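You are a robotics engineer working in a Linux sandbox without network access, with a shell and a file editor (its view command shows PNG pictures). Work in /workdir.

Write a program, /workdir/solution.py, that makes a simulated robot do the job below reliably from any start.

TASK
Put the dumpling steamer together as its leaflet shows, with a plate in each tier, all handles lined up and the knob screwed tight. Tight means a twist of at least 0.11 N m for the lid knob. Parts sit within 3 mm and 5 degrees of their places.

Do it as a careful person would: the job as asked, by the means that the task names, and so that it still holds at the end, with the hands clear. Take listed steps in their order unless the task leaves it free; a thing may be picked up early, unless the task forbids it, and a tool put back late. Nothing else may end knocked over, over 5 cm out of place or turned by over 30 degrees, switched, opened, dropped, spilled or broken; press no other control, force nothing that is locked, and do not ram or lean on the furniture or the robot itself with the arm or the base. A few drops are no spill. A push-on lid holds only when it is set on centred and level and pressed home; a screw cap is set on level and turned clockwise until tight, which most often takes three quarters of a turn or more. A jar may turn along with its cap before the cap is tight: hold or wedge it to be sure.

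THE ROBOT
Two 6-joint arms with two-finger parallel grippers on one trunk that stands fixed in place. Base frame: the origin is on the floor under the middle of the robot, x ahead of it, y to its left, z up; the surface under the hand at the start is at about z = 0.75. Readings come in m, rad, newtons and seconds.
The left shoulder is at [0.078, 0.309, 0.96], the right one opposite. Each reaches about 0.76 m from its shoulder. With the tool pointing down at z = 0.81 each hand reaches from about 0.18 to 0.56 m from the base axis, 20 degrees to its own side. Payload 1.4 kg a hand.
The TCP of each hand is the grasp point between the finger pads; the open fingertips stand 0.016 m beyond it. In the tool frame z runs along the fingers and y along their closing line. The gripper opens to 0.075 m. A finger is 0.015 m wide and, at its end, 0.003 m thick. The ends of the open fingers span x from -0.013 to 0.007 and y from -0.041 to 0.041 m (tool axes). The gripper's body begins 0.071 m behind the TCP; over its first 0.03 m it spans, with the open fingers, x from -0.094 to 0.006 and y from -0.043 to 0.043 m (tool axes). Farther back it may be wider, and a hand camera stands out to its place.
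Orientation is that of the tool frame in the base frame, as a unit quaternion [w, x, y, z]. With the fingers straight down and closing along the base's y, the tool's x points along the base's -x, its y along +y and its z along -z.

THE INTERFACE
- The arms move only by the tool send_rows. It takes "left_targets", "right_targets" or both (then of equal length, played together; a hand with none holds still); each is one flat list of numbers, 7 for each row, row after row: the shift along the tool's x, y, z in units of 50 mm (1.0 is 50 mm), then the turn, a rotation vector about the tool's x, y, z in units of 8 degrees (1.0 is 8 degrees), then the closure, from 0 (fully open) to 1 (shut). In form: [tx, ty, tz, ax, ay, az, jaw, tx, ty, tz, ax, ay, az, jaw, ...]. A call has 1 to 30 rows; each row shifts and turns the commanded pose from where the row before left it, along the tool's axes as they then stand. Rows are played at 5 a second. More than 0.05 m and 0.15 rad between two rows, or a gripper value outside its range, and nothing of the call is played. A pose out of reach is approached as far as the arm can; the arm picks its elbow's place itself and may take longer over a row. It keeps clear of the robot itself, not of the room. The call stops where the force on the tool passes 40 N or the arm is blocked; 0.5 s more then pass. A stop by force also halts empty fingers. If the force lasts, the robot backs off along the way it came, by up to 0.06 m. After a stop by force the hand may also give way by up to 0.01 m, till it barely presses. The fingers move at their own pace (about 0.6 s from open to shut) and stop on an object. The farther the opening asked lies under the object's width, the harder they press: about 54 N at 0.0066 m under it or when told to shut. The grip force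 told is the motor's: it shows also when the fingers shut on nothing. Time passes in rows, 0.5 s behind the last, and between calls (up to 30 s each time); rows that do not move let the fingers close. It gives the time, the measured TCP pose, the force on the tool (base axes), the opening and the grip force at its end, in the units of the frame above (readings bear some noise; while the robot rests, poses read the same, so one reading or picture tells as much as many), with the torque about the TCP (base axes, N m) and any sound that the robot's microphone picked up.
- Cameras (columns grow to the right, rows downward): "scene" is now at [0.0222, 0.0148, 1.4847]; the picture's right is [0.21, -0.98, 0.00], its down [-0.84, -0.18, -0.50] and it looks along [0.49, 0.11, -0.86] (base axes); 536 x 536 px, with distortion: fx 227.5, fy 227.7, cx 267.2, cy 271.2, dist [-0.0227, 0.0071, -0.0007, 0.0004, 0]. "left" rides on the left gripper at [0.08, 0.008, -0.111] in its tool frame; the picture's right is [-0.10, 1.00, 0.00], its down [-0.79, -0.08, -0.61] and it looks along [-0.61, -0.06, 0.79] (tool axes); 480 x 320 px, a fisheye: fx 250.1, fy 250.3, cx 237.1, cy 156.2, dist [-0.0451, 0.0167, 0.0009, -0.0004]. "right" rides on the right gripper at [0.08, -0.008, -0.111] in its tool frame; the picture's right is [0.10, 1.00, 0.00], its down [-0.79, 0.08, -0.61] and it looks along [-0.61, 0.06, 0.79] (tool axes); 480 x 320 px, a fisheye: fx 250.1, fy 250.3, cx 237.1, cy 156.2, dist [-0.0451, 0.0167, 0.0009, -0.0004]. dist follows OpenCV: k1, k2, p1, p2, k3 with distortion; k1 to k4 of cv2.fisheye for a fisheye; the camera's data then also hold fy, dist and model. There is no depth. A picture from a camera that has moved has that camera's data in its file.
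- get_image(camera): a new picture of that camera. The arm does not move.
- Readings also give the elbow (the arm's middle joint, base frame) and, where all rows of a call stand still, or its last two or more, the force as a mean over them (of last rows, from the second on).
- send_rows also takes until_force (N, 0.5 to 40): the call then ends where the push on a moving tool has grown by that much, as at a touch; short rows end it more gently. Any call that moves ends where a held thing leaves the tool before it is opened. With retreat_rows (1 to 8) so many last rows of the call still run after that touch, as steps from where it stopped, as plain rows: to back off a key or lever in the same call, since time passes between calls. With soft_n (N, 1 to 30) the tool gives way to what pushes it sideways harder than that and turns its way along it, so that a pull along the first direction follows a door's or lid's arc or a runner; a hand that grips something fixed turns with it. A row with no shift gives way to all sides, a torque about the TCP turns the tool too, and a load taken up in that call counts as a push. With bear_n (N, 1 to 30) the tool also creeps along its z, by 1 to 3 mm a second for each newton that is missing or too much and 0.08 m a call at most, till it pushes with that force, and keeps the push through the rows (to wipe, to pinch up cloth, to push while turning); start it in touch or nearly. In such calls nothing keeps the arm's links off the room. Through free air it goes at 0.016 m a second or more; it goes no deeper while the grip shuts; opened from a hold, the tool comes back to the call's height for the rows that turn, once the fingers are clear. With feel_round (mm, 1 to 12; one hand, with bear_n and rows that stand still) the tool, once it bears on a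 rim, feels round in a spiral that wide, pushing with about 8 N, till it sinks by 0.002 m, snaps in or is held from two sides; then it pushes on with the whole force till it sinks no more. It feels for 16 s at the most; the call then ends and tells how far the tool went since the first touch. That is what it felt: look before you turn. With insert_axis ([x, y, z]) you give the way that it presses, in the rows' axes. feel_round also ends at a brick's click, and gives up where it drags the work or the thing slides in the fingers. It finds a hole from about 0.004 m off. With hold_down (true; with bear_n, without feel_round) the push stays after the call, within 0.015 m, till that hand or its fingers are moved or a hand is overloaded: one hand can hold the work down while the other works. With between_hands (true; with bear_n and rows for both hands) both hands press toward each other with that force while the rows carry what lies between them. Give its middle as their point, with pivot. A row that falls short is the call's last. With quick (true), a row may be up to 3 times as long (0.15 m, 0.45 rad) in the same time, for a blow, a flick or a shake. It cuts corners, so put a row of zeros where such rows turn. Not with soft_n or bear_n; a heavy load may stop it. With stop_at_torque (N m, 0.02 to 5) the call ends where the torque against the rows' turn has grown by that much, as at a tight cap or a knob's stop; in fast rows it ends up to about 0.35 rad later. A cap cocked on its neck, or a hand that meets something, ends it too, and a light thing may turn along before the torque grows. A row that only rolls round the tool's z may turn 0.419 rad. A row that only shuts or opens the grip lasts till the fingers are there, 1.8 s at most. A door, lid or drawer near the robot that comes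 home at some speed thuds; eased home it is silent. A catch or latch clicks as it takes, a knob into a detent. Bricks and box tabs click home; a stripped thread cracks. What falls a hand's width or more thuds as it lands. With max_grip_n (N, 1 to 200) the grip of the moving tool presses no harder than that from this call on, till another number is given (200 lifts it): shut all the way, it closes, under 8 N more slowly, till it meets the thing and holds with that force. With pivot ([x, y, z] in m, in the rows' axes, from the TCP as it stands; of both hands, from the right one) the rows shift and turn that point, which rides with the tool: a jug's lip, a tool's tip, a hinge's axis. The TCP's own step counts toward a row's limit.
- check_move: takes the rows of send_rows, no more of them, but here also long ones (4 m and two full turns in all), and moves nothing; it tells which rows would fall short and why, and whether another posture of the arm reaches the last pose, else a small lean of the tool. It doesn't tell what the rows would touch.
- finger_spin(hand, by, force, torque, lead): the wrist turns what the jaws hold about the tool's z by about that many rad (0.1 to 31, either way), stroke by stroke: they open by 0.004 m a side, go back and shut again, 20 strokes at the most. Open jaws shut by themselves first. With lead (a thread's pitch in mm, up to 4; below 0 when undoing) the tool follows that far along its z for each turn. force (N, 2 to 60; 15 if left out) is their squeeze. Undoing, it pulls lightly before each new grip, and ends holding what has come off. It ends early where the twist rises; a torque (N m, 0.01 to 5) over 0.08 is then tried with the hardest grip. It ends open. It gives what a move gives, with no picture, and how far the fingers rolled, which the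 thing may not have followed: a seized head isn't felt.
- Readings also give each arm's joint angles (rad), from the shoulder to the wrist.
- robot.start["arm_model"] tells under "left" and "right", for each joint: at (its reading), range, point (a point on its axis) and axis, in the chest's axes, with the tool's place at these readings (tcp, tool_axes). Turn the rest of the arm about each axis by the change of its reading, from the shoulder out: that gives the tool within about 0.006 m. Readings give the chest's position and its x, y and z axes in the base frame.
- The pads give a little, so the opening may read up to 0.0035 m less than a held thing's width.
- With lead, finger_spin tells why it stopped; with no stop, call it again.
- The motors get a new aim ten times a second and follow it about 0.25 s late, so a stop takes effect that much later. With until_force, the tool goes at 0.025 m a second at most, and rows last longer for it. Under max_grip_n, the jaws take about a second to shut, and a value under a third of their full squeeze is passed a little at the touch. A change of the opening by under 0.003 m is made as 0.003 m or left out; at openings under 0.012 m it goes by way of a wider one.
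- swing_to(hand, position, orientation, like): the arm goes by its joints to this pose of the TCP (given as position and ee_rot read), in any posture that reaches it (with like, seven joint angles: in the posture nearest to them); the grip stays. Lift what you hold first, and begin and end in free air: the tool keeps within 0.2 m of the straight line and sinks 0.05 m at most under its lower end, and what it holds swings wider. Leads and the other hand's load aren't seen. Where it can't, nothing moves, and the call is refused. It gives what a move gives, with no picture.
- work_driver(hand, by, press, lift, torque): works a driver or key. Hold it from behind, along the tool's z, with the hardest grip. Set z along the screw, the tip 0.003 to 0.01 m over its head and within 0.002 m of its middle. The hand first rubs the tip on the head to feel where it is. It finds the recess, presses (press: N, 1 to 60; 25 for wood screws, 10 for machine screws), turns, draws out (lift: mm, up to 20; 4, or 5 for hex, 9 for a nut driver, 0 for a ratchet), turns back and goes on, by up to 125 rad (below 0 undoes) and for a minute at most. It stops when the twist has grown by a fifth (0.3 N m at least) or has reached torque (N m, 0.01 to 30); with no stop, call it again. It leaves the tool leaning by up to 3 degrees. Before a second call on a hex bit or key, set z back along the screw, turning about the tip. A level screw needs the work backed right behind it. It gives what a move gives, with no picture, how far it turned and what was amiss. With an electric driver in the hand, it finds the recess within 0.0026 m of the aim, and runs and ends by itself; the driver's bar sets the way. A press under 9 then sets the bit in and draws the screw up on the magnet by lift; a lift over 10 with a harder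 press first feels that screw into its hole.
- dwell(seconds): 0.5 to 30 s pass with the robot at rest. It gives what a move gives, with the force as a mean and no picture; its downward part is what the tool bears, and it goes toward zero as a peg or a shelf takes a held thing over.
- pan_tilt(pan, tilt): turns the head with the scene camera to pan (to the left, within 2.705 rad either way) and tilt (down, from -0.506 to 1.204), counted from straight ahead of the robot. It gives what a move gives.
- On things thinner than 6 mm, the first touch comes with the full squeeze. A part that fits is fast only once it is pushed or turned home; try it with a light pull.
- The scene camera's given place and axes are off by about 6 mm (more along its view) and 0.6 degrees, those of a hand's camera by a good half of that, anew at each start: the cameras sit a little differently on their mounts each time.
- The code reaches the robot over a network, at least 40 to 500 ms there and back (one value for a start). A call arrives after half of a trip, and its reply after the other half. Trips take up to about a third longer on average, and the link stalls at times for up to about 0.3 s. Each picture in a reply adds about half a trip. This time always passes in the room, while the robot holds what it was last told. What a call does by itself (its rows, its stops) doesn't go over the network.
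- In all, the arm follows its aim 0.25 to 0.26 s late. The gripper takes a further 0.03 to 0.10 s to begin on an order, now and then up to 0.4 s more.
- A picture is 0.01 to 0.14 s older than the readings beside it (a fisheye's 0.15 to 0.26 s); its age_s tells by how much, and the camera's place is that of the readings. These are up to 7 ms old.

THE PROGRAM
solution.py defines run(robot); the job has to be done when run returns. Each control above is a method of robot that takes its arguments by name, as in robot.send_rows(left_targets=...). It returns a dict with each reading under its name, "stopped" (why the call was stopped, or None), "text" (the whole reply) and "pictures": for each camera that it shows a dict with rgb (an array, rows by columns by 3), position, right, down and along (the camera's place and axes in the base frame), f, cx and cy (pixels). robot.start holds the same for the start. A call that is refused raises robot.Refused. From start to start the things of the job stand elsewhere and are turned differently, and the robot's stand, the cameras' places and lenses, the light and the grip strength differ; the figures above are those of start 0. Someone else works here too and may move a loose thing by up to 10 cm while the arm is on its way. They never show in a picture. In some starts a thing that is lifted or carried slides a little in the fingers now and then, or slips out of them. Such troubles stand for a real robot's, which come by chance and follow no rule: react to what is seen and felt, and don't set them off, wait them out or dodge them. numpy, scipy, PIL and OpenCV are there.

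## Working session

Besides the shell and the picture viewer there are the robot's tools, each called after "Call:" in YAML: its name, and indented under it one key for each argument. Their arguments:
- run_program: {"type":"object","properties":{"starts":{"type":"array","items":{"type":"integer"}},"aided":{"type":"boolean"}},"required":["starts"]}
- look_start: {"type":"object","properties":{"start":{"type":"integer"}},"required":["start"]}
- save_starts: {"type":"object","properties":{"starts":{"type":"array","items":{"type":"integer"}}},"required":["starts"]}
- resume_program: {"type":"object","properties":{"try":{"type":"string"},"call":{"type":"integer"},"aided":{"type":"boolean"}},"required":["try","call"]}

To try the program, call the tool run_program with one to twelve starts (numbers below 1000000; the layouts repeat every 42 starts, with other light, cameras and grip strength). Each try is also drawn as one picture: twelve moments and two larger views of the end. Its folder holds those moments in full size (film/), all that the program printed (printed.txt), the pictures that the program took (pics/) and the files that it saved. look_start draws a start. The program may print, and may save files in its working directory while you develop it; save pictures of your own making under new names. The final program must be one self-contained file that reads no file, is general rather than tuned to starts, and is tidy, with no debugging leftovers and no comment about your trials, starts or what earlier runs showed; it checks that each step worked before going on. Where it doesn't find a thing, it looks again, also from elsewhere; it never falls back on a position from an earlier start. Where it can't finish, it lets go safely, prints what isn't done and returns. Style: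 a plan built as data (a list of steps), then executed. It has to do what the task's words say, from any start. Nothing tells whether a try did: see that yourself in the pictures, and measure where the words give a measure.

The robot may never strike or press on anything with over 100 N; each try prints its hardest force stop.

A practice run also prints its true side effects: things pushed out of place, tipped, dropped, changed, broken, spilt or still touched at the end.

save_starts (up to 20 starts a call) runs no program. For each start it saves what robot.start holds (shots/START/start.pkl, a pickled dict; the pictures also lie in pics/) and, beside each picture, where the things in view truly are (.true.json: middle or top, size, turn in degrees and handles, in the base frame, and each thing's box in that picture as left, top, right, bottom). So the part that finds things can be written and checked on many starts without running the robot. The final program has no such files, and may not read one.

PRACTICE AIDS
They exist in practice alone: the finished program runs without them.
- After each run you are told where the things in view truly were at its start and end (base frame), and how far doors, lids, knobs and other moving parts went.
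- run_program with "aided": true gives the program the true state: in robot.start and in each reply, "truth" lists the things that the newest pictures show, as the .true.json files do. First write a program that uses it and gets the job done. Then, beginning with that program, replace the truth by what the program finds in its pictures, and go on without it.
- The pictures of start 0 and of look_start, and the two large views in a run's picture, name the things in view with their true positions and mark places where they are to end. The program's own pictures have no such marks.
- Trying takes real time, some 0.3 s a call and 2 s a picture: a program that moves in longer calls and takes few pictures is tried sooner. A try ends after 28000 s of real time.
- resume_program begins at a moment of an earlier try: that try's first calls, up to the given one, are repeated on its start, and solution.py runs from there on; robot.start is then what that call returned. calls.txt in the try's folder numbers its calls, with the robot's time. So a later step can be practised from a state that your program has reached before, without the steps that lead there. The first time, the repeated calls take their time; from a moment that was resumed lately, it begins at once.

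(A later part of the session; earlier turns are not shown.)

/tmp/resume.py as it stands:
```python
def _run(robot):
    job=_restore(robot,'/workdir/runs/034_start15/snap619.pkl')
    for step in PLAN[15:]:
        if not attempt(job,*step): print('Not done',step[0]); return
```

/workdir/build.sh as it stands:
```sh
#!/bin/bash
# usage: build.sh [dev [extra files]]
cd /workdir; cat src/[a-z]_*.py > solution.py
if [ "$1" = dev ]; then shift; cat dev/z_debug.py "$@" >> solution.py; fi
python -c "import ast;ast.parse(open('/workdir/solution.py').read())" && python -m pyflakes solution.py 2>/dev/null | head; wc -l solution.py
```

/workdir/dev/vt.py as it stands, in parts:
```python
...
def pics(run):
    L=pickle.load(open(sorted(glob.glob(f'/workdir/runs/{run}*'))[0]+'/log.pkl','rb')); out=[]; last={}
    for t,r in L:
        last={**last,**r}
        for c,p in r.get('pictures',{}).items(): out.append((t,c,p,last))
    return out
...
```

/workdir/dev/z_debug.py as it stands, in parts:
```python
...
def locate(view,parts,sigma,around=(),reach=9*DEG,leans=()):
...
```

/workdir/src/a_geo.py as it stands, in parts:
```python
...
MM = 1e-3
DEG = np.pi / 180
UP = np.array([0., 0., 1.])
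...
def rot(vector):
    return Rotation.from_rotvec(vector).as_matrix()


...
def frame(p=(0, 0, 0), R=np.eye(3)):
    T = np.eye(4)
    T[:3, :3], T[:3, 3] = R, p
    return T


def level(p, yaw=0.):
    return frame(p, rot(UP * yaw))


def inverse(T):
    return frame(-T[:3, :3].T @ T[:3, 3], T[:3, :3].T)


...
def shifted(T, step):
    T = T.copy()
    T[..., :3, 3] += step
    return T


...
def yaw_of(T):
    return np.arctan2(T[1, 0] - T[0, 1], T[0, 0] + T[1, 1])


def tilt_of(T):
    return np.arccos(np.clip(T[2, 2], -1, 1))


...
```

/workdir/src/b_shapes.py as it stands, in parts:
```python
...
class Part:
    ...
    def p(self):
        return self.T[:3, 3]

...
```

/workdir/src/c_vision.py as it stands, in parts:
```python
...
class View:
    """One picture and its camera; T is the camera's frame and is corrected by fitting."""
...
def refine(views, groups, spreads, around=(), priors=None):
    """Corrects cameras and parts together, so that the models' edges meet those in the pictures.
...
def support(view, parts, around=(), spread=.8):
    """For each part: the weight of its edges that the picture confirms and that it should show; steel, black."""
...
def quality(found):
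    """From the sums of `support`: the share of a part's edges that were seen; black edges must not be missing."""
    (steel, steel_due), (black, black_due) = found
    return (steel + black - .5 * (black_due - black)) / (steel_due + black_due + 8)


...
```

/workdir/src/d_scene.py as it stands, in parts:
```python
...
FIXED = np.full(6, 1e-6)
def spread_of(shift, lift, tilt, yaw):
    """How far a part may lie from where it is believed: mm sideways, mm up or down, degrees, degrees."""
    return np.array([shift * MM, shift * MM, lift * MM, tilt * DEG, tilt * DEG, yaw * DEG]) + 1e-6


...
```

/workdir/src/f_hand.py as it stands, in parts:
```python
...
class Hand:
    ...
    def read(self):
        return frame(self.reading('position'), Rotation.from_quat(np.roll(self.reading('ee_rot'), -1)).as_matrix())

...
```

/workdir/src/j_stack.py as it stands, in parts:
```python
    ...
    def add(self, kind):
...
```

```bash
cd /workdir && sed -n 120,327p src/c_vision.py
```

```text
class Sight:
    """One part as seen from one point, in the part's own frame."""

    def __init__(self, part, eye):
        self.part, self.into = part, inverse(part.T)
        self.eye = apply(self.into, eye)
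        self.blacks = [Outline(b, self.eye) for b in part.shape.blacks]
        self.steels = [Outline(b, self.eye) for b in part.shape.steels]

    def hides(self, points, margin, but=None):
        eye, rays = self.eye, points - self.eye
        end = 1 - 3 * MM / np.linalg.norm(rays, axis=1)
        hidden = np.zeros(len(points), bool)
        a, b = (rays[:, :2] ** 2).sum(1) + 1e-12, rays[:, :2] @ eye[:2]
        for r, low, high in np.array(self.part.shape.walls) * MM:
            square = b * b - a * (eye[:2] @ eye[:2] - r * r)
            for sign in (-1, 1):
                t = (sign * np.sqrt(np.abs(square)) - b) / a
                z = eye[2] + t * rays[:, 2]
                hidden |= (square > 0) & (t > 0) & (t < end) & (z > low) & (z < high)
        for inner, outer, z in np.array(self.part.shape.discs) * MM:
            t = (z - eye[2]) / (rays[:, 2] + 1e-12)
            r = np.linalg.norm(eye[:2] + t[:, None] * rays[:, :2], axis=1)
            hidden |= (t > 0) & (t < end) & (r > inner) & (r < outer)
        for body in self.blacks:
            if body is not but:
                hidden |= body.hides(points, margin) if but is None else body.covers(points, margin)
        for body in self.steels:
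            hidden |= body.hides(points, 0) if but is None else body.covers(points, margin)
        return hidden

    def edges(self, margin):
        """Rows of point (3), step to the next point (3), weight, black or not and group; in the room's frame."""
        shape, out = self.part.shape, []

        def add(points, steps, weight, body=None):
            rows = np.c_[points, steps, np.tile([weight, body is not None, len(out)], (len(points), 1))]
            out.append(rows[~self.hides(points, margin, body)])

        for r, z, bead, weight in shape.rings:
            points = ring(r, z) * MM
            steps, rays = np.cross(UP, points) * 2 * np.pi / len(points), points - self.eye
            aside = unit(np.cross(steps, rays)) * np.maximum(bead * MM, .6 * margin * np.linalg.norm(rays, axis=1))[:, None]
            for side in ((1, -1) if bead else (0,)):
                add(points + side * aside, steps, weight)
        for body in self.blacks:
            add(*body.samples(32), 1.5, body)
        for chain in shape.lines:
            for start, step in zip(chain, np.diff(chain, axis=0)):
                n = int(np.linalg.norm(step) / (3 * MM)) + 1
                add(start + (np.arange(n)[:, None] + .5) * step / n, np.tile(step / n, (n, 1)), 1.5, chain)
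        for r, low, high in np.array(shape.walls[:1]) * MM:
            away = np.linalg.norm(self.eye[:2])
            if away > 1.1 * r and high - low > 20 * MM:
                heights = np.arange(low + 3 * MM, high - 2 * MM, 5 * MM)
                for sign in (-1, 1):
                    side = heading(np.arctan2(self.eye[1], self.eye[0]) + sign * np.arccos(shape.radius / away))
                    add(side * shape.radius + heights[:, None] * UP, np.tile(UP * 5 * MM, (len(heights), 1)), .7)
        rows = np.vstack(out)
        rows[:, :3], rows[:, 3:6] = apply(self.part.T, rows[:, :3]), rows[:, 3:6] @ self.part.T[:3, :3].T
        return rows


class Edges:
    """The edges of one part that a view should show."""

    def __init__(self, view, sight, others, masked=True):
        margin = 1.5 / view.f[0]
        rows = sight.edges(margin)
        for other in others:
            if other is not sight and len(rows):
                rows = rows[~other.hides(apply(other.into, rows[:, :3]), margin)]
        pixels = view.project(rows[:, :3])
        if masked:
            keep = view.shows(pixels)
            rows, pixels = rows[keep], pixels[keep]
        steps = (view.project(rows[:, :3] + rows[:, 3:6] * .1) - pixels) * 10
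        self.view, self.points, self.pixels, self.along = view, rows[:, :3], pixels, unit(steps)
        self.normal = np.stack([self.along[:, 1], -self.along[:, 0]], -1)
        self.length = np.linalg.norm(steps, axis=1)
        self.weight = rows[:, 6] * np.minimum(self.length / 4, 1)
        self.black, self.group = rows[:, 7] > 0, rows[:, 8]

    def match(self, spread):
        """For each point: how far the picture's edge lies along its normal, and how sure that is (0 to 1)."""
        view = self.view
        offsets = np.arange(-2.5 * spread - .5, 2.5 * spread + .6, .5)
        line = self.pixels[:, None] + self.normal[:, None] * offsets[:, None]
        reach = self.along[:, None] * np.minimum(self.length * .35, 2.5)[:, None, None]
        slope = sum(sample(view.slope, line + s * reach) for s in (-1, 0, 1)) / 3
        across = (slope * self.normal[:, None]).sum(-1)
        across = np.where(self.black[:, None], across, np.abs(across))
        strength = view.strength(across, (slope * self.along[:, None]).sum(-1), sample(view.bright, line), self.black[:, None])
        before, here, after = across[:, :-2], across[:, 1:-1], across[:, 2:]
        peak = (here > before) & (here >= after) & view.shows(line[:, 1:-1])
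        where = offsets[1:-1] + peak * .25 * (before - after) / np.minimum(before - 2 * here + after, -1e-6)
        belief = peak * strength[:, 1:-1] * np.exp(-.5 * (where / spread) ** 2)
        pull = belief ** 2
        return (pull * where).sum(1) / (pull.sum(1) + 1e-9), belief.max(1, initial=0)

    def sensitivity(self):
        """Pixels along the normal for each metre that a point moves."""
        moved = self.view.project(self.points[:, None] + np.eye(3) * 1e-5)
        return ((moved - self.pixels[:, None]) * self.normal[:, None]).sum(-1) * 1e5


def hidden(points, eye, parts):
    """Which points these parts hide from an eye."""
    sights = [Sight(part, eye) for part in parts]
    return np.any([sight.hides(apply(sight.into, points), 0) for sight in sights] + [np.zeros(len(points))], 0)


def edges_of(view, parts, around=(), masked=True):
    sights = [Sight(part, view.T[:3, 3]) for part in [*parts, *around]]
    return [Edges(view, sight, sights, masked) for sight in sights[:len(parts)]]


def refine(views, groups, spreads, around=(), priors=None):
    """Corrects cameras and parts together, so that the models' edges meet those in the pictures.

    groups: (parts, sigma) for each set of parts that moves as one; sigma tells how far it may lie from
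    where it is believed: three shifts and three turns in the room's axes. priors: the believed frames,
    if they are not the present ones. Returns the covariance of all corrections."""
    parts = [part for members, _ in groups for part in members]
    owner = [len(views) + g for g, (members, _) in enumerate(groups) for _ in members]
    bodies = [[view] for view in views] + [members for members, _ in groups]
    pivots = [view.pivot for view in views] + [np.zeros(3)] * len(groups)
    priors = priors or [members[0].T for members in bodies]
    firmness = 1 / np.concatenate([view.sigma for view in views] + [sigma for _, sigma in groups]) ** 2
    for spread in spreads:
        centres = [apply(members[0].T, pivot) for members, pivot in zip(bodies, pivots)]
        strayed = np.concatenate([np.r_[centre - apply(prior, pivot), rotvec(members[0].T[:3, :3] @ prior[:3, :3].T)]
                                  for members, centre, prior, pivot in zip(bodies, centres, priors, pivots)])
        H, g = np.diag(firmness), -firmness * strayed
        for v, view in enumerate(views):
            for edges, b in zip(edges_of(view, parts, around), owner):
                offset, belief = edges.match(spread)
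                G = edges.sensitivity()
                J = np.zeros((len(G), len(g)))
                for body, sign in ((v, -1), (b, 1)):
                    J[:, 6 * body:6 * body + 6] = sign * np.c_[G, np.cross(edges.points - centres[body], G)]
                weight = edges.weight * belief / (spread * spread + 1)
                H += J.T @ (J * weight[:, None])
                g += J.T @ (offset * weight)
        for members, centre, step in zip(bodies, centres, np.linalg.solve(H, g).reshape(-1, 6)):
            for member in members:
                member.T = shifted(turned(member.T, step[3:], centre), step[:3])
    return np.linalg.inv(H)


def support(view, parts, around=(), spread=.8):
    """For each part: the weight of its edges that the picture confirms and that it should show; steel, black."""
    out = []
    for edges in edges_of(view, parts, around):
        found = edges.match(spread)[1] * edges.weight
        out.append([[found[which].sum(), edges.weight[which].sum()] for which in (~edges.black, edges.black)])
    return np.array(out)


def search(view, parts, around, reach, count):
    """The best few frames of the camera for these parts, among all that are turned by up to `reach`."""
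    found = edges_of(view, parts, around, masked=False)
    points, normal, black, weight = (np.concatenate([getattr(e, name) for e in found])
                                     for name in ('points', 'normal', 'black', 'weight'))
    layer = np.round(np.arctan2(normal[:, 1], normal[:, 0]) * 8 / np.pi).astype(int) % 16 + 16 * black
    eye, gaze = view.T[:3, 3], unit(points.mean(0) - view.T[:3, 3])
    side = unit(np.cross(gaze, view.T[:3, 1]))
    steps = np.arange(-reach, reach + 1e-9, 3 / view.f[0])
    turns = rot((steps[:, None, None] * side + steps[:, None] * np.cross(gaze, side)).reshape(-1, 3)) @ view.T[:3, :3]
    nearer = np.array([-8, 0, 8]) * MM
    scores = []
    for shift in nearer:
        pixels = view.lens((points - eye - gaze * shift) @ turns).round().astype(int)
        columns, rows = np.clip(pixels, 0, np.array(view.grey.shape[::-1]) - 1).transpose(2, 0, 1)
        scores.append(view.edge_maps[layer, rows, columns] @ weight)
    best, depth = np.max(scores, 0), np.argmax(scores, 0)
    grid = np.float32(best.reshape(len(steps), -1))
    peaks = np.flatnonzero(grid >= cv2.dilate(grid, np.ones((3, 3))))
    return [frame(eye + gaze * nearer[depth[i]], turns[i]) for i in peaks[np.argsort(-best[peaks])][:count]]


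def quality(found):
    """From the sums of `support`: the share of a part's edges that were seen; black edges must not be missing."""
    (steel, steel_due), (black, black_due) = found
    return (steel + black - .5 * (black_due - black)) / (steel_due + black_due + 8)


def locate(view, parts, sigma, around=(), reach=9 * DEG, leans=()):
    """Finds parts that stand as one in a view and corrects them and the camera. Returns the fit's quality.

    It starts from what is believed, from the best turns of the camera within reach, and from these leans of the parts."""
    bodies = [view, *parts]
    before = [body.T for body in bodies]

    def fit(frames, spreads=(4, 3, 2, 1.5, 1.2, 1)):
        for body, T in zip(bodies, frames):
            body.T = T
        refine([view], [(parts, sigma)], spreads, around, before[:2])
        return quality(support(view, parts, around).sum(0)), [body.T for body in bodies]

    starts = [view.T] + (search(view, parts, around, reach, 4) if reach else [])
    fits = sorted((fit([start] + before[1:]) for start in starts), key=lambda found: -found[0])
    for (_, (camera, *frames)), lean in itertools.product(fits[:2], leans):
        middle = Part(parts[0].kind, frames[0]).middle
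        fits.append(fit([camera] + [turned(T, lean, middle) for T in frames]))
    return fit(max(fits, key=lambda found: found[0])[1], (1.5, 1, 1))[0]
```

```bash
cd /workdir && cat dev/z_debug.py dev/resume.sh dev/sm.sh; ls; ls runs 2>/dev/null | tail -30
```

```text
# ======== development hooks
import sys, pickle, os, time, traceback
np.set_printoptions(precision=1, suppress=True, linewidth=200, floatmode='fixed')
_KIND={'steamer pot':'pot','steamer tier':'tier','steamer lid':'lid','perforated plate':'plate','lid knob':'knob'}
class _D: truth=[]; t=0; n=0; calls=0; pic=0; job=None; f=None; last={}
def note(*a):
    if _D.f is None: _D.f=open('trace.txt','w')
    print(f'{_D.t:6.1f} c{_D.calls}',*a,file=_D.f,flush=True)
def _who(n=2,m=3):
    f=sys._getframe(n); out=[]
    while f and len(out)<m:
        if not f.f_code.co_name.startswith(('_','<')): out.append(f.f_code.co_name)
        f=f.f_back
    return '<'.join(out)
def _true(part):
    c=apply(part.T,UP*part.shape.height/2)
    ts=[t for t in _D.truth if _KIND.get(t['name'])==part.kind]
    return min(ts,key=lambda t:np.linalg.norm(t['centre']-c)) if ts else None
def _err(part):
    t=_true(part)
    if not t: return ''
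    c=apply(part.T,UP*part.shape.height/2)
    return f"{part.kind} err {(c-t['centre'])/MM} yaw {wrap(yaw_of(part.T)-t['yaw']*DEG,np.pi)/DEG if part.shape.handle_z else 0:.1f} tilt {tilt_of(part.T)/DEG:.1f}/{t['tilt']}"
def _rel(a,b):
    ta,tb=_true(a),_true(b)
    if not ta or not tb: return ''
    return f"TRUE {a.kind}-{b.kind} {(np.array(ta['centre'])-tb['centre'])/MM-UP*(a.shape.height-b.shape.height)/2/MM} yaw {wrap((ta['yaw']-tb['yaw'])*DEG,np.pi)/DEG:.0f} tilt {ta['tilt']} EST {(apply(a.T,UP*a.shape.height/2)-UP*a.shape.height/2-b.p)/MM} yaw {wrap(yaw_of(a.T)-yaw_of(b.T),np.pi)/DEG:.1f} tilt {tilt_of(a.T)/DEG:.1f}"
def _draw(view,parts,around=(),sc=2,im=None):
    if im is None:
        im=cv2.resize((255*(view.rgb[...,::-1]/255.)**.8).astype(np.uint8),None,fx=sc,fy=sc,interpolation=cv2.INTER_CUBIC)
    m=cv2.resize(view.open,None,fx=sc,fy=sc,interpolation=cv2.INTER_NEAREST); im[cv2.Canny(m*255,50,100)>0]=(255,128,0)
    for e in edges_of(view,parts,around):
        if not len(e.pixels): continue
        o,b=e.match(.8)
        for q,a,bb in zip(e.pixels,e.along,b):
            q=(q+.5)*sc-.5; cv2.line(im,tuple(((q-a*sc*.6)*16).astype(int)),tuple(((q+a*sc*.6)*16).astype(int)),(0,255,0) if bb>.4 else (0,0,255),1,cv2.LINE_AA,4)
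    return im
def _save(view,im,tag):
    os.makedirs('fits',exist_ok=True)
    im=np.ascontiguousarray(im[::-1,::-1]) if view.fisheye else im.copy()
    cv2.putText(im,f'{_D.pic} {tag}',(5,22),0,.7,(0,255,255),2); cv2.imwrite(f'fits/{_D.pic:03d}.jpg',im,[1,85])
_locate=locate
def locate(view,parts,sigma,around=(),reach=9*DEG,leans=()):
    t0=time.process_time(); rel=inverse(view.T)@parts[-1].T
    case=dict(T=view.T,pivot=view.pivot,vsigma=view.sigma,open=np.packbits(view.open),parts=[(p.kind,p.T) for p in parts],sigma=sigma,around=[(p.kind,p.T) for p in around],reach=reach,leans=leans,pic=_D.pic,who=_who(),truth=_D.truth)
    h=_D.job.hands.get(_D.cam); case.update(read=h.read,mount=h.mount,side=h.side)
    q=_locate(view,parts,sigma,around,reach,leans)
    d,a=gap(rel,inverse(view.T)@parts[-1].T)
    s=support(view,parts,around).sum(0)
    case.update(q=q,T2=view.T,parts2=[p.T for p in parts]); pickle.dump(case,open('cases.pkl','ab'))
    note(f'  pic{_D.pic} {_who()} q {q:.2f} ({s[0,1]:.0f}+{s[1,1]:.0f}) moved {d/MM:.1f} {a/DEG:.1f} {_err(parts[-1]) if "find_load" not in _who() else parts[-1].kind} [{time.process_time()-t0:.1f}s]')
    view._im=_draw(view,parts,around,im=getattr(view,'_im',None)); _save(view,view._im,f'{_who()} {q:.2f}')
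    return q
def _wrap(cls,name,after):
    f=getattr(cls,name)
    def _g(self,*a,**k):
        r=f(self,*a,**k); after(self,r,*a,**k); return r
    setattr(cls,name,_g)
def _after_trust(h,r,view):
    b=h.error_at(h.read); s=f'    bias {b[0]/MM} {b[1]/DEG}'
    if h.load and _D.job.stack: s+=' '+_rel(h.load,_D.job.stack[0] if h.load.kind!='knob' else _D.job.stack[-1])
    note(s)
_wrap(Hand,'trust',_after_trust)
def _after_load(h,r,view):
    g=inverse(h.grip); note(f'    in hand {g[:3,3]/MM} z {g[:3,2]*57.3} w {h.width/MM:.1f}')
_wrap(Hand,'find_load',_after_load)
def _after_move(h,r,way,**k):
    e=(h.read-h.aim)[:3,3]/MM; s=''
    if h.load and _D.job.stack and apart(h.load.T,_D.job.stack[0].T)<.03: s=_rel(h.load,_D.job.stack[0] if h.load.kind!='knob' else _D.job.stack[-1])
    note(f'{h.side} {_who(3,2)} n{len(way)} to {(h.T[:3,3]/MM).round().astype(int)} off {e} {gap(h.read,h.aim)[1]/DEG:.1f} F {np.array(h.reading("contact_force"))} Tz {h.reading("ft_torque")[2]:.2f} {s}')
_wrap(Hand,'move',_after_move)
_wrap(Hand,'set_jaws',lambda h,r,o,*a,**k:note(f'{h.side} jaws {o/MM:.0f} -> {h.width/MM:.1f} {h.reading("grip_force")}'))
_wrap(Hand,'calibrate',lambda h,r:note(f'{h.side} mount {r} {(h.mount-MOUNT[h.side])[:3,3]/MM}'))
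def _after_survey(j,r,*a):
    note('SURVEY stack',len(j.stack),_err(j.stack[0]) if j.stack else '')
    if not j.stack or len(j.stack)==1 or j.failures:
        for p in j.loose: note('   ',(p.p/MM).round().astype(int),_err(p) or p.kind)
    pickle.dump(dict(calls=_D.calls,pic=_D.pic,T=j.scene.T,stack=[(p.kind,p.T) for p in j.stack],loose=[(p.kind,p.T) for p in j.loose],on_table=j.on_table,truth=_D.truth,head_bias=j.head_bias,hands={s:(h.mount,h.errors) for s,h in j.hands.items()}),open('surveys.pkl','ab'))
    _save(j.scene,_draw(j.scene,j.stack+j.loose),'survey')
_wrap(Job,'survey',_after_survey)
def _after_plan(j,w):
    T=w.part.T@w.grip; G=w.goal@w.grip
    note(f'PLAN {w.part.kind} {w.side} final {w.final} cost {w.cost:.1f} from {(w.part.p/MM).round()} to {(w.goal[:3,3]/MM).round()} tilt {np.arccos(-T[2,2])/DEG:.0f} yaw {np.arctan2(-T[0,1],T[1,1])/DEG:.0f} -> {np.arctan2(-G[0,1],G[1,1])/DEG:.0f}')
_pick=Job.pick
def _pick2(self,w): _after_plan(self,w); return _pick(self,w)
Job.pick=_pick2
_poses=knob_poses
def knob_poses(view,knob,around):
    global locate
    l=locate; locate=_locate; r=_poses(view,knob,around); locate=l
    b=max(r,key=lambda f:f[0]); note(f'  pic{_D.pic} POSES',' '.join(f'{q*100:.0f}' for q,_ in r),_err(Part('knob',b[1])))
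    T=view.T; p=Part('knob',b[1]); _locate(view,[p],spread_of(1,1,.5,2),around,10*DEG); _save(view,_draw(view,[p]),'poses'); view.T=T
    return r
_wrap(Job,'misfit',lambda j,r,p:note(f'    misfit {_who(3,2)} {r[0]/MM:.1f} {r[1]/MM:.1f} {r[2]/DEG:.1f} {_rel(p,j.handled[-1])}'))
_wrap(Job,'__init__',lambda j,r,*a:setattr(_D,'job',j))
def _stack_truth(j):
    ts=[t for t in _D.truth if t['name'] in _KIND]; pot=[t for t in ts if 'pot' in t['name']] 
    if not pot: return ''
    pot=pot[0]; c=np.array(pot['centre'])
    on=sorted([t for t in ts if np.linalg.norm((t['centre']-c)[:2])<.02 and t is not pot and 'plate' not in t['name']],key=lambda t:t['foot_top_z'][0])
    return ' '.join(f"{_KIND[t['name']][0]}({(t['centre'][0]-c[0])*1e3:.0f},{(t['centre'][1]-c[1])*1e3:.0f};{wrap(t['yaw']-pot['yaw'],180):.0f})" for t in on)+f" pot {pot['centre'][:2]} {pot['yaw']}"
def _after_read(j,view,*a):
    pot=j.stack[0]
    note('    STACK est',' '.join(f"{p.kind[0]}({(p.p-pot.p)[0]/MM:.1f},{(p.p-pot.p)[1]/MM:.1f};{j.twist_of(p,pot)/DEG:.1f})" for p in j.handled[1:]),'TRUE',_stack_truth(j))
    _save(view,_draw(view,j.handled),'read_stack')
_wrap(Job,'read_stack',_after_read)
def _knob_truth():
    k=[t for t in _D.truth if t['name']=='lid knob']; l=[t for t in _D.truth if t['name']=='steamer lid']
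    return f"TRUE knob z {(k[0]['centre'][2]-l[0]['centre'][2])*1e3+10:.0f} rel yaw {(k[0]['yaw']-l[0]['yaw'])%360:.0f} lid {l[0]['centre']} yaw {l[0]['yaw']} tilt {l[0]['tilt']}" if k and l else ''
_wrap(Job,'read_knob',lambda j,r,*a:note(f'KNOB {r/MM:.1f} screwed {j.screwed/DEG:.0f}',_knob_truth()))
_wrap(Job,'stroke',lambda j,r,*a:note(f'STROKE {r[0]/DEG:.0f} {r[1]}'))
_wrap(Job,'plan_stroke',lambda j,g:note('STROKEPLAN',len(g),np.arccos(-g[0,2,2])/DEG,np.arctan2(-g[[0,-1],0,1],g[[0,-1],1,1])/DEG))
_attempt=attempt
def attempt(job,name,*a):
    note('STEP',name); r=_attempt(job,name,*a); note('DONE' if r else 'FAILED',name)
    _snap(job); return r
def _snap(job):
    import copy
    st=dict(calls=_D.calls,wall=Room.wall,job={k:v for k,v in job.__dict__.items() if k not in('robot','hands','scene','stack','loose','ghosts')},ghosts=[(p.kind,p.T) for p in job.ghosts],stack=[(p.kind,p.T) for p in job.stack],loose=[(p.kind,p.T) for p in job.loose],
        scene=(_D.scene_pic,job.scene.T),hands={s:{k:v for k,v in h.__dict__.items() if k not in('robot','load')} for s,h in job.hands.items()})
    pickle.dump(st,open(f'snap{_D.calls}.pkl','wb'))
def _restore(robot,path):
    st=pickle.load(open(path,'rb')); job=Job(robot); job.__dict__.update(st['job'])
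    job.stack=[Part(*x) for x in st['stack']]; job.loose=[Part(*x) for x in st['loose']]; job.ghosts=[Part(*x) for x in st.get('ghosts',[])]
    _D.scene_pic=st['scene'][0]; job.scene=View(st['scene'][0]); job.scene.T=st['scene'][1]
    for s,h in job.hands.items(): h.__dict__.update(st['hands'][s])
    _D.calls=st['calls']; Room.wall=st.get('wall',Room.wall); return job
_init=Trouble.__init__
def _trouble(self,*a): note('TROUBLE',*a,_who()); _init(self,*a)
Trouble.__init__=_trouble
class _Robot:
    def __init__(s,r): s.r=r; s.start=r.start; s.Refused=r.Refused; _D.truth=r.start.get('truth',[])
    def __getattr__(s,name):
        def _call(**k):
            rep=getattr(s.r,name)(**k); _D.calls+=1; _D.t=rep.get('time_s',_D.t); _D.truth=rep.get('truth',_D.truth)
            extra=[l for l in rep['text'].split('\n') if not l.startswith(('left_','right_','chest','head','time','left joints','right joints','taken'))]
            if extra: note('  TEXT',[e[:200] for e in extra])
            pickle.dump((name,k,{a:b for a,b in rep.items() if a not in('pictures','text')},_who(2,4)),open('calls.pkl','ab'))
            for c,p in rep.get('pictures',{}).items():
                _D.pic+=1; _D.cam=c; _D.scene_pic=p if c=='scene' else getattr(_D,'scene_pic',None); pickle.dump((_D.pic,c,p),open('pics.pkl','ab'))
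            return rep
        return _call
_run=run
def run(robot):
    try: _run(_Robot(robot))
    except Exception: note(traceback.format_exc()); print(traceback.format_exc()[-600:])
    print('time',_D.t,'calls',_D.calls,'pics',_D.pic,'cpu',round(time.process_time()))
def _all_truth(j):
    ts=[t for t in _D.truth if t['name'] in _KIND]; pot=[t for t in ts if 'pot' in t['name']]
    if not pot: return ''
    c=np.array(pot[0]['centre']); on=sorted([t for t in ts if np.linalg.norm((t['centre']-c)[:2])<.02 and t is not pot[0]],key=lambda t:t['foot_top_z'][0])
    return ' '.join(f"{_KIND[t['name']][0]}({(t['centre'][0]-c[0])*1e3:.0f},{(t['centre'][1]-c[1])*1e3:.0f})" for t in on)+f" pot {pot[0]['centre'][:2]}"
_centre=Job.centre
def _centre2(j,hand,*x):
    a=_all_truth(j); r=_centre(j,hand,*x); note('CENTRE',a,'->',_all_truth(j),'|',_stack_truth(j)); return r
_wrap(Hand,'creep',lambda h,r,p:note('  CREEP',p[:2]/MM,h.T[:2,3]/MM,_all_truth(_D.job)))
Job.centre=_centre2
#!/bin/bash
# usage: resume.sh RUN SNAP first_step_index [extra.py]  -> builds a dev solution that goes on from a snapshot
cd /workdir
cat > /tmp/resume.py <<EOT
def _run(robot):
    job=_restore(robot,'/workdir/runs/$1/snap$2.pkl')
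    for step in PLAN[$3:]:
        if not attempt(job,*step): print('Not done',step[0]); return
EOT
shift; shift; shift
./build.sh dev /tmp/resume.py "$@"
#!/bin/bash
# short summary of runs
for r in "$@"; do for d in /workdir/runs/${r}*; do echo "== $(basename $d)"; grep "${G:-TROUBLE\|FAILED\|Error\|line [0-9]}" $d/trace.txt | grep -v 'torque grew' | cut -c1-${W:-190}; done; done
build.sh
dev
pics
runs
shots
solution.py
src
start0
026_start23
026_start34
027_start20
027_start21
027_start23
027_start34
028_start20
028_start21
028_start23
028_start34
029_start21
030_start21
031_start16
031_start24
031_start6
031_start9
032_start6
033_start15
033_start16
033_start24
033_start36
034_start15
035_start15
036_start15
037_start18
037_start22
037_start29
037_start32
037_start36
037_start7
```

```bash
cd /workdir && cat dev/vt.py | head -40; G='misfit' W=200 dev/sm.sh 037_start22 037_start36 037_start29
```

```text
import sys,pickle,glob,json
for f in sorted(glob.glob('/workdir/src/[a-eg]_*.py')): exec(open(f).read())
np.set_printoptions(precision=2, suppress=True, linewidth=200)
KIND={'steamer pot':'pot','steamer tier':'tier','steamer lid':'lid','perforated plate':'plate','lid knob':'knob'}
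def true_parts(things):
    out=[]
    for t in things:
        if t['name'] in KIND:
            k=KIND[t['name']]; p=Part(k,level(np.array(t['centre'])-UP*SHAPES[k].height/2,t['yaw']*DEG)); p.tilt=t['tilt']; out.append(p)
    return out
def pics(run):
    L=pickle.load(open(sorted(glob.glob(f'/workdir/runs/{run}*'))[0]+'/log.pkl','rb')); out=[]; last={}
    for t,r in L:
        last={**last,**r}
        for c,p in r.get('pictures',{}).items(): out.append((t,c,p,last))
    return out
def draw(view,parts,around=(),sc=3,box=None,spread=.8):
    im=cv2.resize((255*(view.rgb[...,::-1]/255.)**.8).astype(np.uint8),None,fx=sc,fy=sc,interpolation=cv2.INTER_CUBIC)
    m=cv2.resize(view.open,None,fx=sc,fy=sc,interpolation=cv2.INTER_NEAREST); im[cv2.Canny(m*255,50,100)>0]=(255,128,0)
    for e in edges_of(view,parts,around):
        o,b=e.match(spread)
        for q,a,bb in zip(e.pixels,e.along,b):
            q=(q+.5)*sc-.5; cv2.line(im,tuple(((q-a*sc*.6)*16).astype(int)),tuple(((q+a*sc*.6)*16).astype(int)),(0,255,0) if bb>.4 else (0,0,255),1,cv2.LINE_AA,4)
    return np.ascontiguousarray(im[::-1,::-1]) if view.fisheye else im
def mont(ims,cols,name='/tmp/a.png'):
    ims=list(ims)
    while len(ims)%cols: ims.append(ims[0]*0)
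    cv2.imwrite(name,np.vstack([np.hstack(ims[i:i+cols]) for i in range(0,len(ims),cols)]))
def quat_R(q): return Rotation.from_quat([q[1],q[2],q[3],q[0]]).as_matrix()
def toolT(r,h): return frame(r[h+'_position'],quat_R(r[h+'_ee_rot']))
MOUNT={'right':frame([.0804,-.0079,-.1106],rot([-0.53357,-0.48381,1.41545]))}
_F=np.diag([1.,-1,1,1]); MOUNT['left']=_F@MOUNT['right']@np.diag([-1.,1,1,1])
def calib(pic,h,spreads=(10,8,6,4,3,2,1.5,1,1)):
    v=View(pic); v.T=MOUNT[h].copy(); v.sigma=np.array([4*MM]*3+[.4*DEG]*3); f=Part('fingers',np.eye(4))
    refine([v],[([f],np.full(6,1e-6))],spreads); s=support(v,[f])[0,1]
    return v,f,s[0]/s[1]
def hand_view(pic,T,w,mount):
    v=View(pic); v.T=T@mount; v.blank_all(T,(*finger_pieces(w),BODY,RACK),2); v.pivot=apply(inverse(mount),WRIST); v.sigma=np.array([5*MM]*3+[3*DEG]*3); v.mount=mount; return v
def load_set(kind):
    out=[]
== 037_start22
  87.3 c45     misfit accept<add 1.0 -0.5 0.6 TRUE tier-pot [ 1.0  0.0 60.0] yaw 0 tilt 0 EST [ 1.2 -0.3 59.5] yaw 0.0 tilt 0.6
 220.1 c131     misfit accept<add 4.6 2.5 0.8 TRUE plate-tier [ 0.0  0.0 13.5] yaw -5 tilt 0 EST [ 3.9  2.6 15.5] yaw -89.9 tilt 0.8
 261.2 c155     misfit accept<add 4.7 6.4 1.2 TRUE tier-tier [ 2.0 -1.0 42.0] yaw 0 tilt 0 EST [ 1.8  4.4 48.4] yaw -0.0 tilt 1.2
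 276.6 c162     misfit accept<add 2.4 5.1 1.1 TRUE tier-tier [ 2.0 -1.0 42.0] yaw 0 tilt 0 EST [-1.2  1.5 47.1] yaw -1.2 tilt 1.1
 307.9 c184     misfit accept<add 4.5 6.9 1.7 TRUE tier-tier [ 1.0 -2.0 42.0] yaw 1 tilt 0 EST [ 1.6  4.1 48.9] yaw 0.6 tilt 1.7
 323.6 c191     misfit accept<add 3.5 5.9 1.5 TRUE tier-tier [ 1.0 -2.0 42.0] yaw 1 tilt 0 EST [-2.4  1.8 47.9] yaw -0.8 tilt 1.5
 354.5 c212     misfit accept<add 4.4 6.0 1.4 TRUE tier-tier [ 0.0 -2.0 42.0] yaw 0 tilt 0 EST [ 1.5  4.1 48.0] yaw 0.5 tilt 1.4
 370.0 c219     misfit accept<add 2.9 4.3 1.5 TRUE tier-tier [ 0.0 -2.0 42.0] yaw 0 tilt 0 EST [-1.8  1.3 46.3] yaw -0.5 tilt 1.5
 403.9 c243     misfit accept<add 4.3 5.9 1.5 TRUE tier-tier [ 1.0 -2.0 42.0] yaw 1 tilt 0 EST [ 1.8  4.0 47.9] yaw 0.7 tilt 1.5
 419.5 c250     misfit accept<add 2.4 4.1 1.3 TRUE tier-tier [ 1.0 -2.0 42.0] yaw 1 tilt 0 EST [-1.4  1.2 46.0] yaw -0.2 tilt 1.3
 449.4 c271     misfit accept<add 4.2 5.7 1.4 TRUE tier-tier [ 1.0 -2.0 42.0] yaw 0 tilt 0 EST [ 1.8  3.8 47.7] yaw 0.4 tilt 1.4
== 037_start36
  73.3 c42     misfit accept<add 2.1 5.0 0.3 TRUE tier-pot [ 1.0 -1.0 60.0] yaw 0 tilt 0 EST [ 1.6  1.5 65.0] yaw 0.5 tilt 0.3
  88.5 c49     misfit accept<add 1.0 -0.5 0.7 TRUE tier-pot [ 1.0 -1.0 60.0] yaw 0 tilt 0 EST [ 1.2 -0.5 59.5] yaw 0.3 tilt 0.7
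 191.1 c120     misfit accept<add 0.8 -0.2 0.7 TRUE plate-tier [ 2.0 -1.0 13.5] yaw -15 tilt 0 EST [ 0.4 -0.6 12.8] yaw 89.5 tilt 0.7
 229.9 c143     misfit accept<add 1.5 0.3 0.5 TRUE tier-tier [ 2.0  1.0 42.0] yaw 0 tilt 0 EST [ 1.2  0.6 42.3] yaw -0.3 tilt 0.5
 374.2 c246     misfit accept<add 1.7 -0.5 2.8 TRUE plate-tier [ 1.0  0.0 13.5] yaw -75 tilt 0 EST [ 1.4  0.2 12.5] yaw -89.8 tilt 2.8
 419.6 c275     misfit accept<add 2.4 1.0 1.0 TRUE tier-tier [ 2.0  0.0 42.0] yaw 0 tilt 0 EST [ 2.2 -1.3 43.0] yaw 0.4 tilt 1.0
 622.5 c416     misfit accept<add 1.3 0.3 2.9 TRUE plate-tier [-1.0 -2.0 13.5] yaw 45 tilt 0 EST [-1.6 -1.0 13.3] yaw 89.7 tilt 2.9
 686.3 c460     misfit accept<add 2.0 -2.2 1.6 TRUE lid-tier [ 2.0  1.0 42.0] yaw 0 tilt 0 EST [ 2.1  0.6 39.8] yaw 0.3 tilt 1.6
== 037_start29
  91.0 c47     misfit accept<add 2.0 2.6 0.4 TRUE tier-pot [ 1.0  1.0 60.0] yaw -1 tilt 0 EST [ 1.2  1.6 62.6] yaw -0.2 tilt 0.4
 225.6 c137     misfit accept<add 6.0 0.5 4.2 TRUE plate-tier [-2.0  0.0 13.5] yaw -51 tilt 0 EST [ 4.6  5.2 13.4] yaw -89.1 tilt 4.2
 267.1 c160     misfit accept<add 1.8 3.7 0.3 TRUE tier-tier [ 2.0  0.0 42.0] yaw 0 tilt 0 EST [ 1.0  1.4 45.7] yaw 0.8 tilt 0.3
 282.6 c167     misfit accept<add 1.9 0.3 0.2 TRUE tier-tier [ 2.0  0.0 42.0] yaw 0 tilt 0 EST [ 1.7 -0.7 42.3] yaw 0.4 tilt 0.2
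 429.1 c261     misfit accept<add 2.6 -0.3 0.9 TRUE plate-tier [ 0.0  0.0 13.5] yaw 35 tilt 0 EST [-1.9 -2.1 12.7] yaw -75.3 tilt 0.9
 474.2 c287     misfit accept<add 2.2 -0.5 0.2 TRUE tier-tier [ 1.0 -1.0 42.0] yaw -1 tilt 0 EST [ 1.5 -1.6 41.5] yaw -0.5 tilt 0.2
 661.0 c402     misfit accept<add 2.6 0.4 1.1 TRUE plate-tier [-1.0 -1.0 13.5] yaw 77 tilt 0 EST [-2.8  0.6 13.4] yaw 89.5 tilt 1.1
 712.7 c433     misfit accept<add 1.0 -1.5 0.9 TRUE lid-tier [ 0.0  0.0 42.0] yaw 0 tilt 0 EST [ 1.3 -0.1 40.5] yaw -0.3 tilt 0.9
```

```bash
cd /workdir && sed -n 40,80p dev/vt.py; cat > dev/y1.py <<'EOF'
# seat check from the side view, offline
exec(open('/workdir/dev/vt.py').read())
import os
def load_all(f):
    out=[]
    with open(f,'rb') as h:
        while True:
            try: out.append(pickle.load(h))
            except EOFError: return out
RISE={('pot','tier'):60*MM,('tier','tier'):42*MM,('tier','lid'):42*MM}
for d in sorted(glob.glob('/workdir/runs/03[137]_*')):
    cases=load_all(d+'/cases.pkl'); P={n:p for n,c,p in load_all(d+'/pics.pkl')}
    seen=set()
    for c in cases:
        if not c['who'].startswith('look<read_stack<inspect'): continue
        n=len(c['parts'])
        if n in seen or c['parts'][-1][0] not in('tier','lid'): continue
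        seen.add(n)
        out=[]
        for start in (0,1):
            v=View(P[c['pic']]); v.T=c['T']; v.pivot=c['pivot']; v.sigma=c['vsigma']; v.open=np.unpackbits(c['open'])[:v.open.size].reshape(v.open.shape).astype(v.open.dtype)
            parts=[Part(*x) for x in c['parts']]; around=[Part(*x) for x in c['around']]
            *stack,part=parts
            below=[p for p in stack if p.kind!='plate'][-1]
            goal=level(below.p+UP*RISE[below.kind,part.kind],yaw_of(part.T))
            if start: # believed mis-seated
                part.T=shifted(goal@frame(R=rot([0,4*DEG,0])),[4*MM,0,5*MM])
            else: part.T=goal
            locate(v,parts,FIXED,around,9*DEG)
            refine([v],[(stack,FIXED),([part],spread_of(3,3,3,4))],(4,3,2,1.5,1,1),around)
            T=inverse(goal)@part.T
            out.append(f"{np.linalg.norm(T[:2,3])/MM:4.1f} {T[2,3]/MM:4.1f} {tilt_of(T)/DEG:3.1f} q {quality(support(v,[part],stack)[0]):.2f}")
        print(os.path.basename(d),n,part.kind,' | '.join(out))
EOF
python dev/y1.py
```

```text
    out=[]
    for p,T,w,m,Tv,k,Tp,ar,q in pickle.load(open('/tmp/set.pkl','rb')):
        if k==kind:
            v=hand_view(p,T,w,m); v.T=Tv; out.append((v,Part(k,Tp),[Part(*x) for x in ar]))
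    return out
def load_all(f):
    out=[]
    with open(f,'rb') as h:
        while True:
            try: out.append(pickle.load(h))
            except EOFError: return out
def joint_log(run,side):
    C=load_all(f'/workdir/runs/{run}/calls.pkl'); st=pickle.load(open('/workdir/shots/%s/start.pkl'%(int(run.split('start')[1])%42),'rb'))
    cmd=toolT(st,side); out=[]
    for name,k,rep,who in C:
        if side+'_targets' in k:
            rows=np.reshape(k[side+'_targets'],(-1,7))
            for r in rows: cmd=cmd@frame(r[:3]*.05,rot(r[3:6]*8*DEG))
            T=toolT(rep,side)
            if rep['stopped']: cmd=T
            out.append((joints(side,cmd),joints(side,T),np.delete(rep[side+'_joint angles'],2),cmd,T,who,rep))
    return out
def scatter(sets,title,xr,yr,w=220,h=150):
    im=np.full((h,w,3),255,np.uint8)
    X=lambda x:int((x/xr+1)*w/2); Y=lambda y:int((1-y/yr)*h/2)
    for g in np.arange(-100,101,5): cv2.line(im,(0,Y(g)),(w,Y(g)),(230,230,230) if g else (120,120,120))
    cv2.line(im,(X(0),0),(X(0),h),(120,120,120))
    for (x,y),c in zip(sets,[(255,0,0),(0,0,255),(0,150,0)]):
        for a,b in zip(x,y): cv2.circle(im,(X(np.clip(a,-xr*.98,xr*.98)),Y(b)),2,c,-1)
    cv2.putText(im,title,(2,11),0,.4,(0,0,0)); cv2.rectangle(im,(0,0),(w-1,h-1),(0,0,0)); return im
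def dev_job(rn,k=-1):
    import importlib; sys.path.insert(0,'/workdir')
    ns={}; exec(''.join(open(f).read() for f in sorted(glob.glob('/workdir/src/*.py'))),globals())
    S=load_all(f'/workdir/runs/{rn}/surveys.pkl')[k]; P={i:p for i,c,p in load_all(f'/workdir/runs/{rn}/pics.pkl')}
    class R: start=pickle.load(open('/workdir/shots/0/start.pkl','rb'))
    j=Job(R); j.stack=[Part(*x) for x in S['stack']]; j.loose=[Part(*x) for x in S['loose']]; j.on_table=S['on_table']; j.scene=View(P[S['pic']]); j.scene.T=S['T']
    for s,h in j.hands.items():
        h.mount=S['hands'][s][0]; h.readings[s+'_position']=PARK[s][:3,3]; h.readings[s+'_ee_rot']=np.roll(Rotation.from_matrix(PARK[s][:3,:3]).as_quat(),1)
    return j,S
031_start16 2 tier  1.0 -0.0 0.5 q 0.56 |  1.4  2.6 2.0 q 0.56
031_start16 4 tier  0.7  0.6 0.3 q 0.55 |  0.5  6.8 3.5 q 0.32
031_start16 6 tier  1.1  0.7 0.1 q 0.55 |  0.6  6.4 4.0 q 0.28
031_start24 2 tier  0.9 -0.5 0.5 q 0.52 |  0.7  2.3 1.6 q 0.52
031_start24 4 tier  1.3  1.0 0.5 q 0.53 |  1.6  2.8 1.5 q 0.54
031_start6 2 tier  0.6  0.2 0.9 q 0.56 |  1.4  2.8 2.2 q 0.55
031_start6 4 tier  1.5  1.2 0.8 q 0.57 |  1.7  3.0 1.7 q 0.57
031_start6 6 tier  1.9  1.6 1.2 q 0.56 |  2.7  5.4 4.6 q 0.36
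031_start6 8 lid  1.2  1.1 1.5 q 0.33 |  2.2  4.6 2.8 q 0.33
031_start9 2 tier  1.6 -0.5 0.7 q 0.56 |  2.1  2.0 1.6 q 0.56
031_start9 4 tier  2.1  0.9 0.8 q 0.57 |  1.5  6.1 3.8 q 0.27
031_start9 6 tier  1.0  1.0 0.8 q 0.56 |  0.7  4.9 4.1 q 0.27
031_start9 8 lid  0.8 -0.5 0.9 q 0.31 |  3.5  3.3 1.5 q 0.30
033_start15 2 tier  1.8 -0.2 0.8 q 0.55 |  2.1  2.4 1.7 q 0.55
033_start15 4 tier  0.8  0.3 0.3 q 0.54 |  1.6  2.6 1.3 q 0.54
033_start15 6 tier  2.1  0.8 0.6 q 0.53 |  1.5  3.2 1.6 q 0.53
033_start16 2 tier  1.1  0.3 0.8 q 0.56 |  1.4  2.7 2.1 q 0.55
033_start16 4 tier  1.7  1.1 0.7 q 0.56 |  1.8  5.9 4.4 q 0.39
033_start16 6 tier  1.2  0.7 0.5 q 0.56 |  0.5  5.7 4.1 q 0.32
033_start16 8 lid  1.1  0.9 0.6 q 0.26 |  2.2  3.4 2.1 q 0.24
033_start24 2 tier  0.9 -0.2 0.4 q 0.52 |  3.3  4.6 4.7 q 0.36
033_start24 4 tier  0.6  0.9 0.5 q 0.56 |  1.8  3.1 1.6 q 0.56
033_start24 6 tier  0.9  0.8 0.2 q 0.51 |  1.2  2.6 1.0 q 0.52
033_start24 8 lid  0.5  0.6 0.7 q 0.36 |  2.9  3.6 1.6 q 0.30
033_start36 2 tier  1.3  0.1 0.4 q 0.58 |  0.5  3.7 2.6 q 0.57
033_start36 4 tier  1.9  0.5 0.1 q 0.57 |  1.7  5.4 4.2 q 0.31
033_start36 6 tier  0.5  0.8 0.5 q 0.56 |  1.7  2.6 1.0 q 0.56
037_start18 2 tier  1.1 -0.5 0.6 q 0.56 |  1.6  2.7 2.2 q 0.56
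037_start18 4 tier  0.6  0.6 0.6 q 0.58 |  0.9  5.3 4.1 q 0.34
037_start18 6 tier  0.5  1.1 0.3 q 0.57 |  1.2  6.0 4.4 q 0.37
037_start18 8 lid  0.6  0.0 0.6 q 0.26 |  4.5  4.5 5.5 q -0.14
037_start22 2 tier  1.3  0.1 0.8 q 0.55 |  2.1  2.7 2.5 q 0.51
037_start29 2 tier  1.2 -0.2 0.7 q 0.54 |  1.3  2.0 1.7 q 0.54
037_start29 4 tier  1.7  0.8 0.6 q 0.52 |  1.3  4.9 2.9 q 0.27
037_start29 6 tier  1.0  0.4 0.1 q 0.55 |  0.9  2.2 0.9 q 0.56
037_start29 8 lid  0.8  1.8 0.7 q 0.43 |  2.7  3.8 2.0 q 0.41
037_start32 2 tier  0.4  0.4 0.6 q 0.54 |  1.4  3.0 1.9 q 0.54
037_start32 4 tier  1.8  0.9 0.7 q 0.54 |  1.3  5.4 4.0 q 0.28
037_start32 6 tier  1.7  1.1 0.2 q 0.55 |  1.7  2.8 1.0 q 0.54
037_start32 8 lid  1.8  1.2 0.7 q 0.30 |  2.0  3.9 2.3 q 0.28
037_start36 2 tier  1.5  0.2 0.8 q 0.61 |  1.7  2.3 2.1 q 0.61
037_start36 4 tier  2.2  0.7 0.2 q 0.59 |  1.7  5.6 4.3 q 0.31
037_start36 6 tier  2.3  0.7 0.2 q 0.60 |  2.2  2.3 1.1 q 0.60
037_start36 8 lid  0.4  2.3 1.5 q 0.32 |  2.6  4.1 2.2 q 0.44
037_start7 2 tier  1.4 -0.0 0.8 q 0.53 |  4.3  5.2 5.3 q 0.31
037_start7 4 tier  1.9  1.0 0.7 q 0.55 |  2.6  6.2 4.4 q 0.35
037_start7 6 tier  1.3  0.9 0.5 q 0.53 |  1.3  2.7 1.4 q 0.54
037_start7 8 lid  0.4  1.0 0.7 q 0.36 |  1.9  3.6 1.9 q 0.34
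```

```bash
cd /workdir && grep -n "def spread_of" -A4 src/*.py; sed -i 's/spread_of(3,3,3,4))\],(4,3,2,1.5,1,1),around)/spread_of(6,10,10,6))],(4,3,2,1.5,1,1),around)/; s/03\[137\]_/037_/' dev/y1.py && python dev/y1.py
```

```text
src/d_scene.py:12:def spread_of(shift, lift, tilt, yaw):
src/d_scene.py-13-    """How far a part may lie from where it is believed: mm sideways, mm up or down, degrees, degrees."""
src/d_scene.py-14-    return np.array([shift * MM, shift * MM, lift * MM, tilt * DEG, tilt * DEG, yaw * DEG]) + 1e-6
src/d_scene.py-15-
src/d_scene.py-16-
037_start18 2 tier  2.4 -0.8 0.6 q 0.57 |  2.3  1.5 1.7 q 0.57
037_start18 4 tier  0.8  0.7 0.7 q 0.58 |  1.9  5.4 4.1 q 0.32
037_start18 6 tier  0.8  1.4 0.4 q 0.57 |  2.4  6.5 4.2 q 0.37
037_start18 8 lid  1.0  1.1 1.4 q 0.21 |  4.9  0.5 9.2 q -0.17
037_start22 2 tier  2.2  0.1 0.8 q 0.55 |  1.9  1.8 2.0 q 0.51
037_start29 2 tier  2.3 -0.4 0.8 q 0.55 |  1.9  1.1 1.3 q 0.55
037_start29 4 tier  2.3  0.8 0.7 q 0.52 |  1.6  4.9 2.8 q 0.26
037_start29 6 tier  1.2  0.4 0.1 q 0.55 |  0.8  1.6 0.6 q 0.56
037_start29 8 lid  0.7  2.3 1.0 q 0.43 |  2.4  3.5 1.7 q 0.41
037_start32 2 tier  0.6  0.4 0.7 q 0.54 |  1.0  2.2 1.4 q 0.54
037_start32 4 tier  2.4  0.9 0.8 q 0.53 |  2.7  5.3 3.9 q 0.28
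037_start32 6 tier  2.1  1.1 0.3 q 0.55 |  1.6  2.2 0.8 q 0.54
037_start32 8 lid  3.5  0.5 0.3 q 0.31 |  1.8  3.4 1.9 q 0.29
037_start36 2 tier  1.7  0.3 0.9 q 0.61 |  1.6  1.5 1.7 q 0.61
037_start36 4 tier  3.4  0.5 0.3 q 0.59 |  4.9  6.0 4.4 q 0.29
037_start36 6 tier  2.7  0.6 0.2 q 0.60 |  2.5  1.7 0.8 q 0.60
037_start36 8 lid  0.6  2.9 2.6 q 0.34 |  2.5  3.7 2.0 q 0.43
037_start7 2 tier  1.8 -0.2 0.9 q 0.53 | 10.2  6.1 5.5 q 0.34
037_start7 4 tier  2.4  1.1 0.8 q 0.55 |  6.6  7.0 4.4 q 0.36
037_start7 6 tier  1.6  0.9 0.5 q 0.53 |  1.0  2.1 1.1 q 0.53
037_start7 8 lid  0.5  1.3 0.9 q 0.36 |  1.1  2.8 1.3 q 0.36
```

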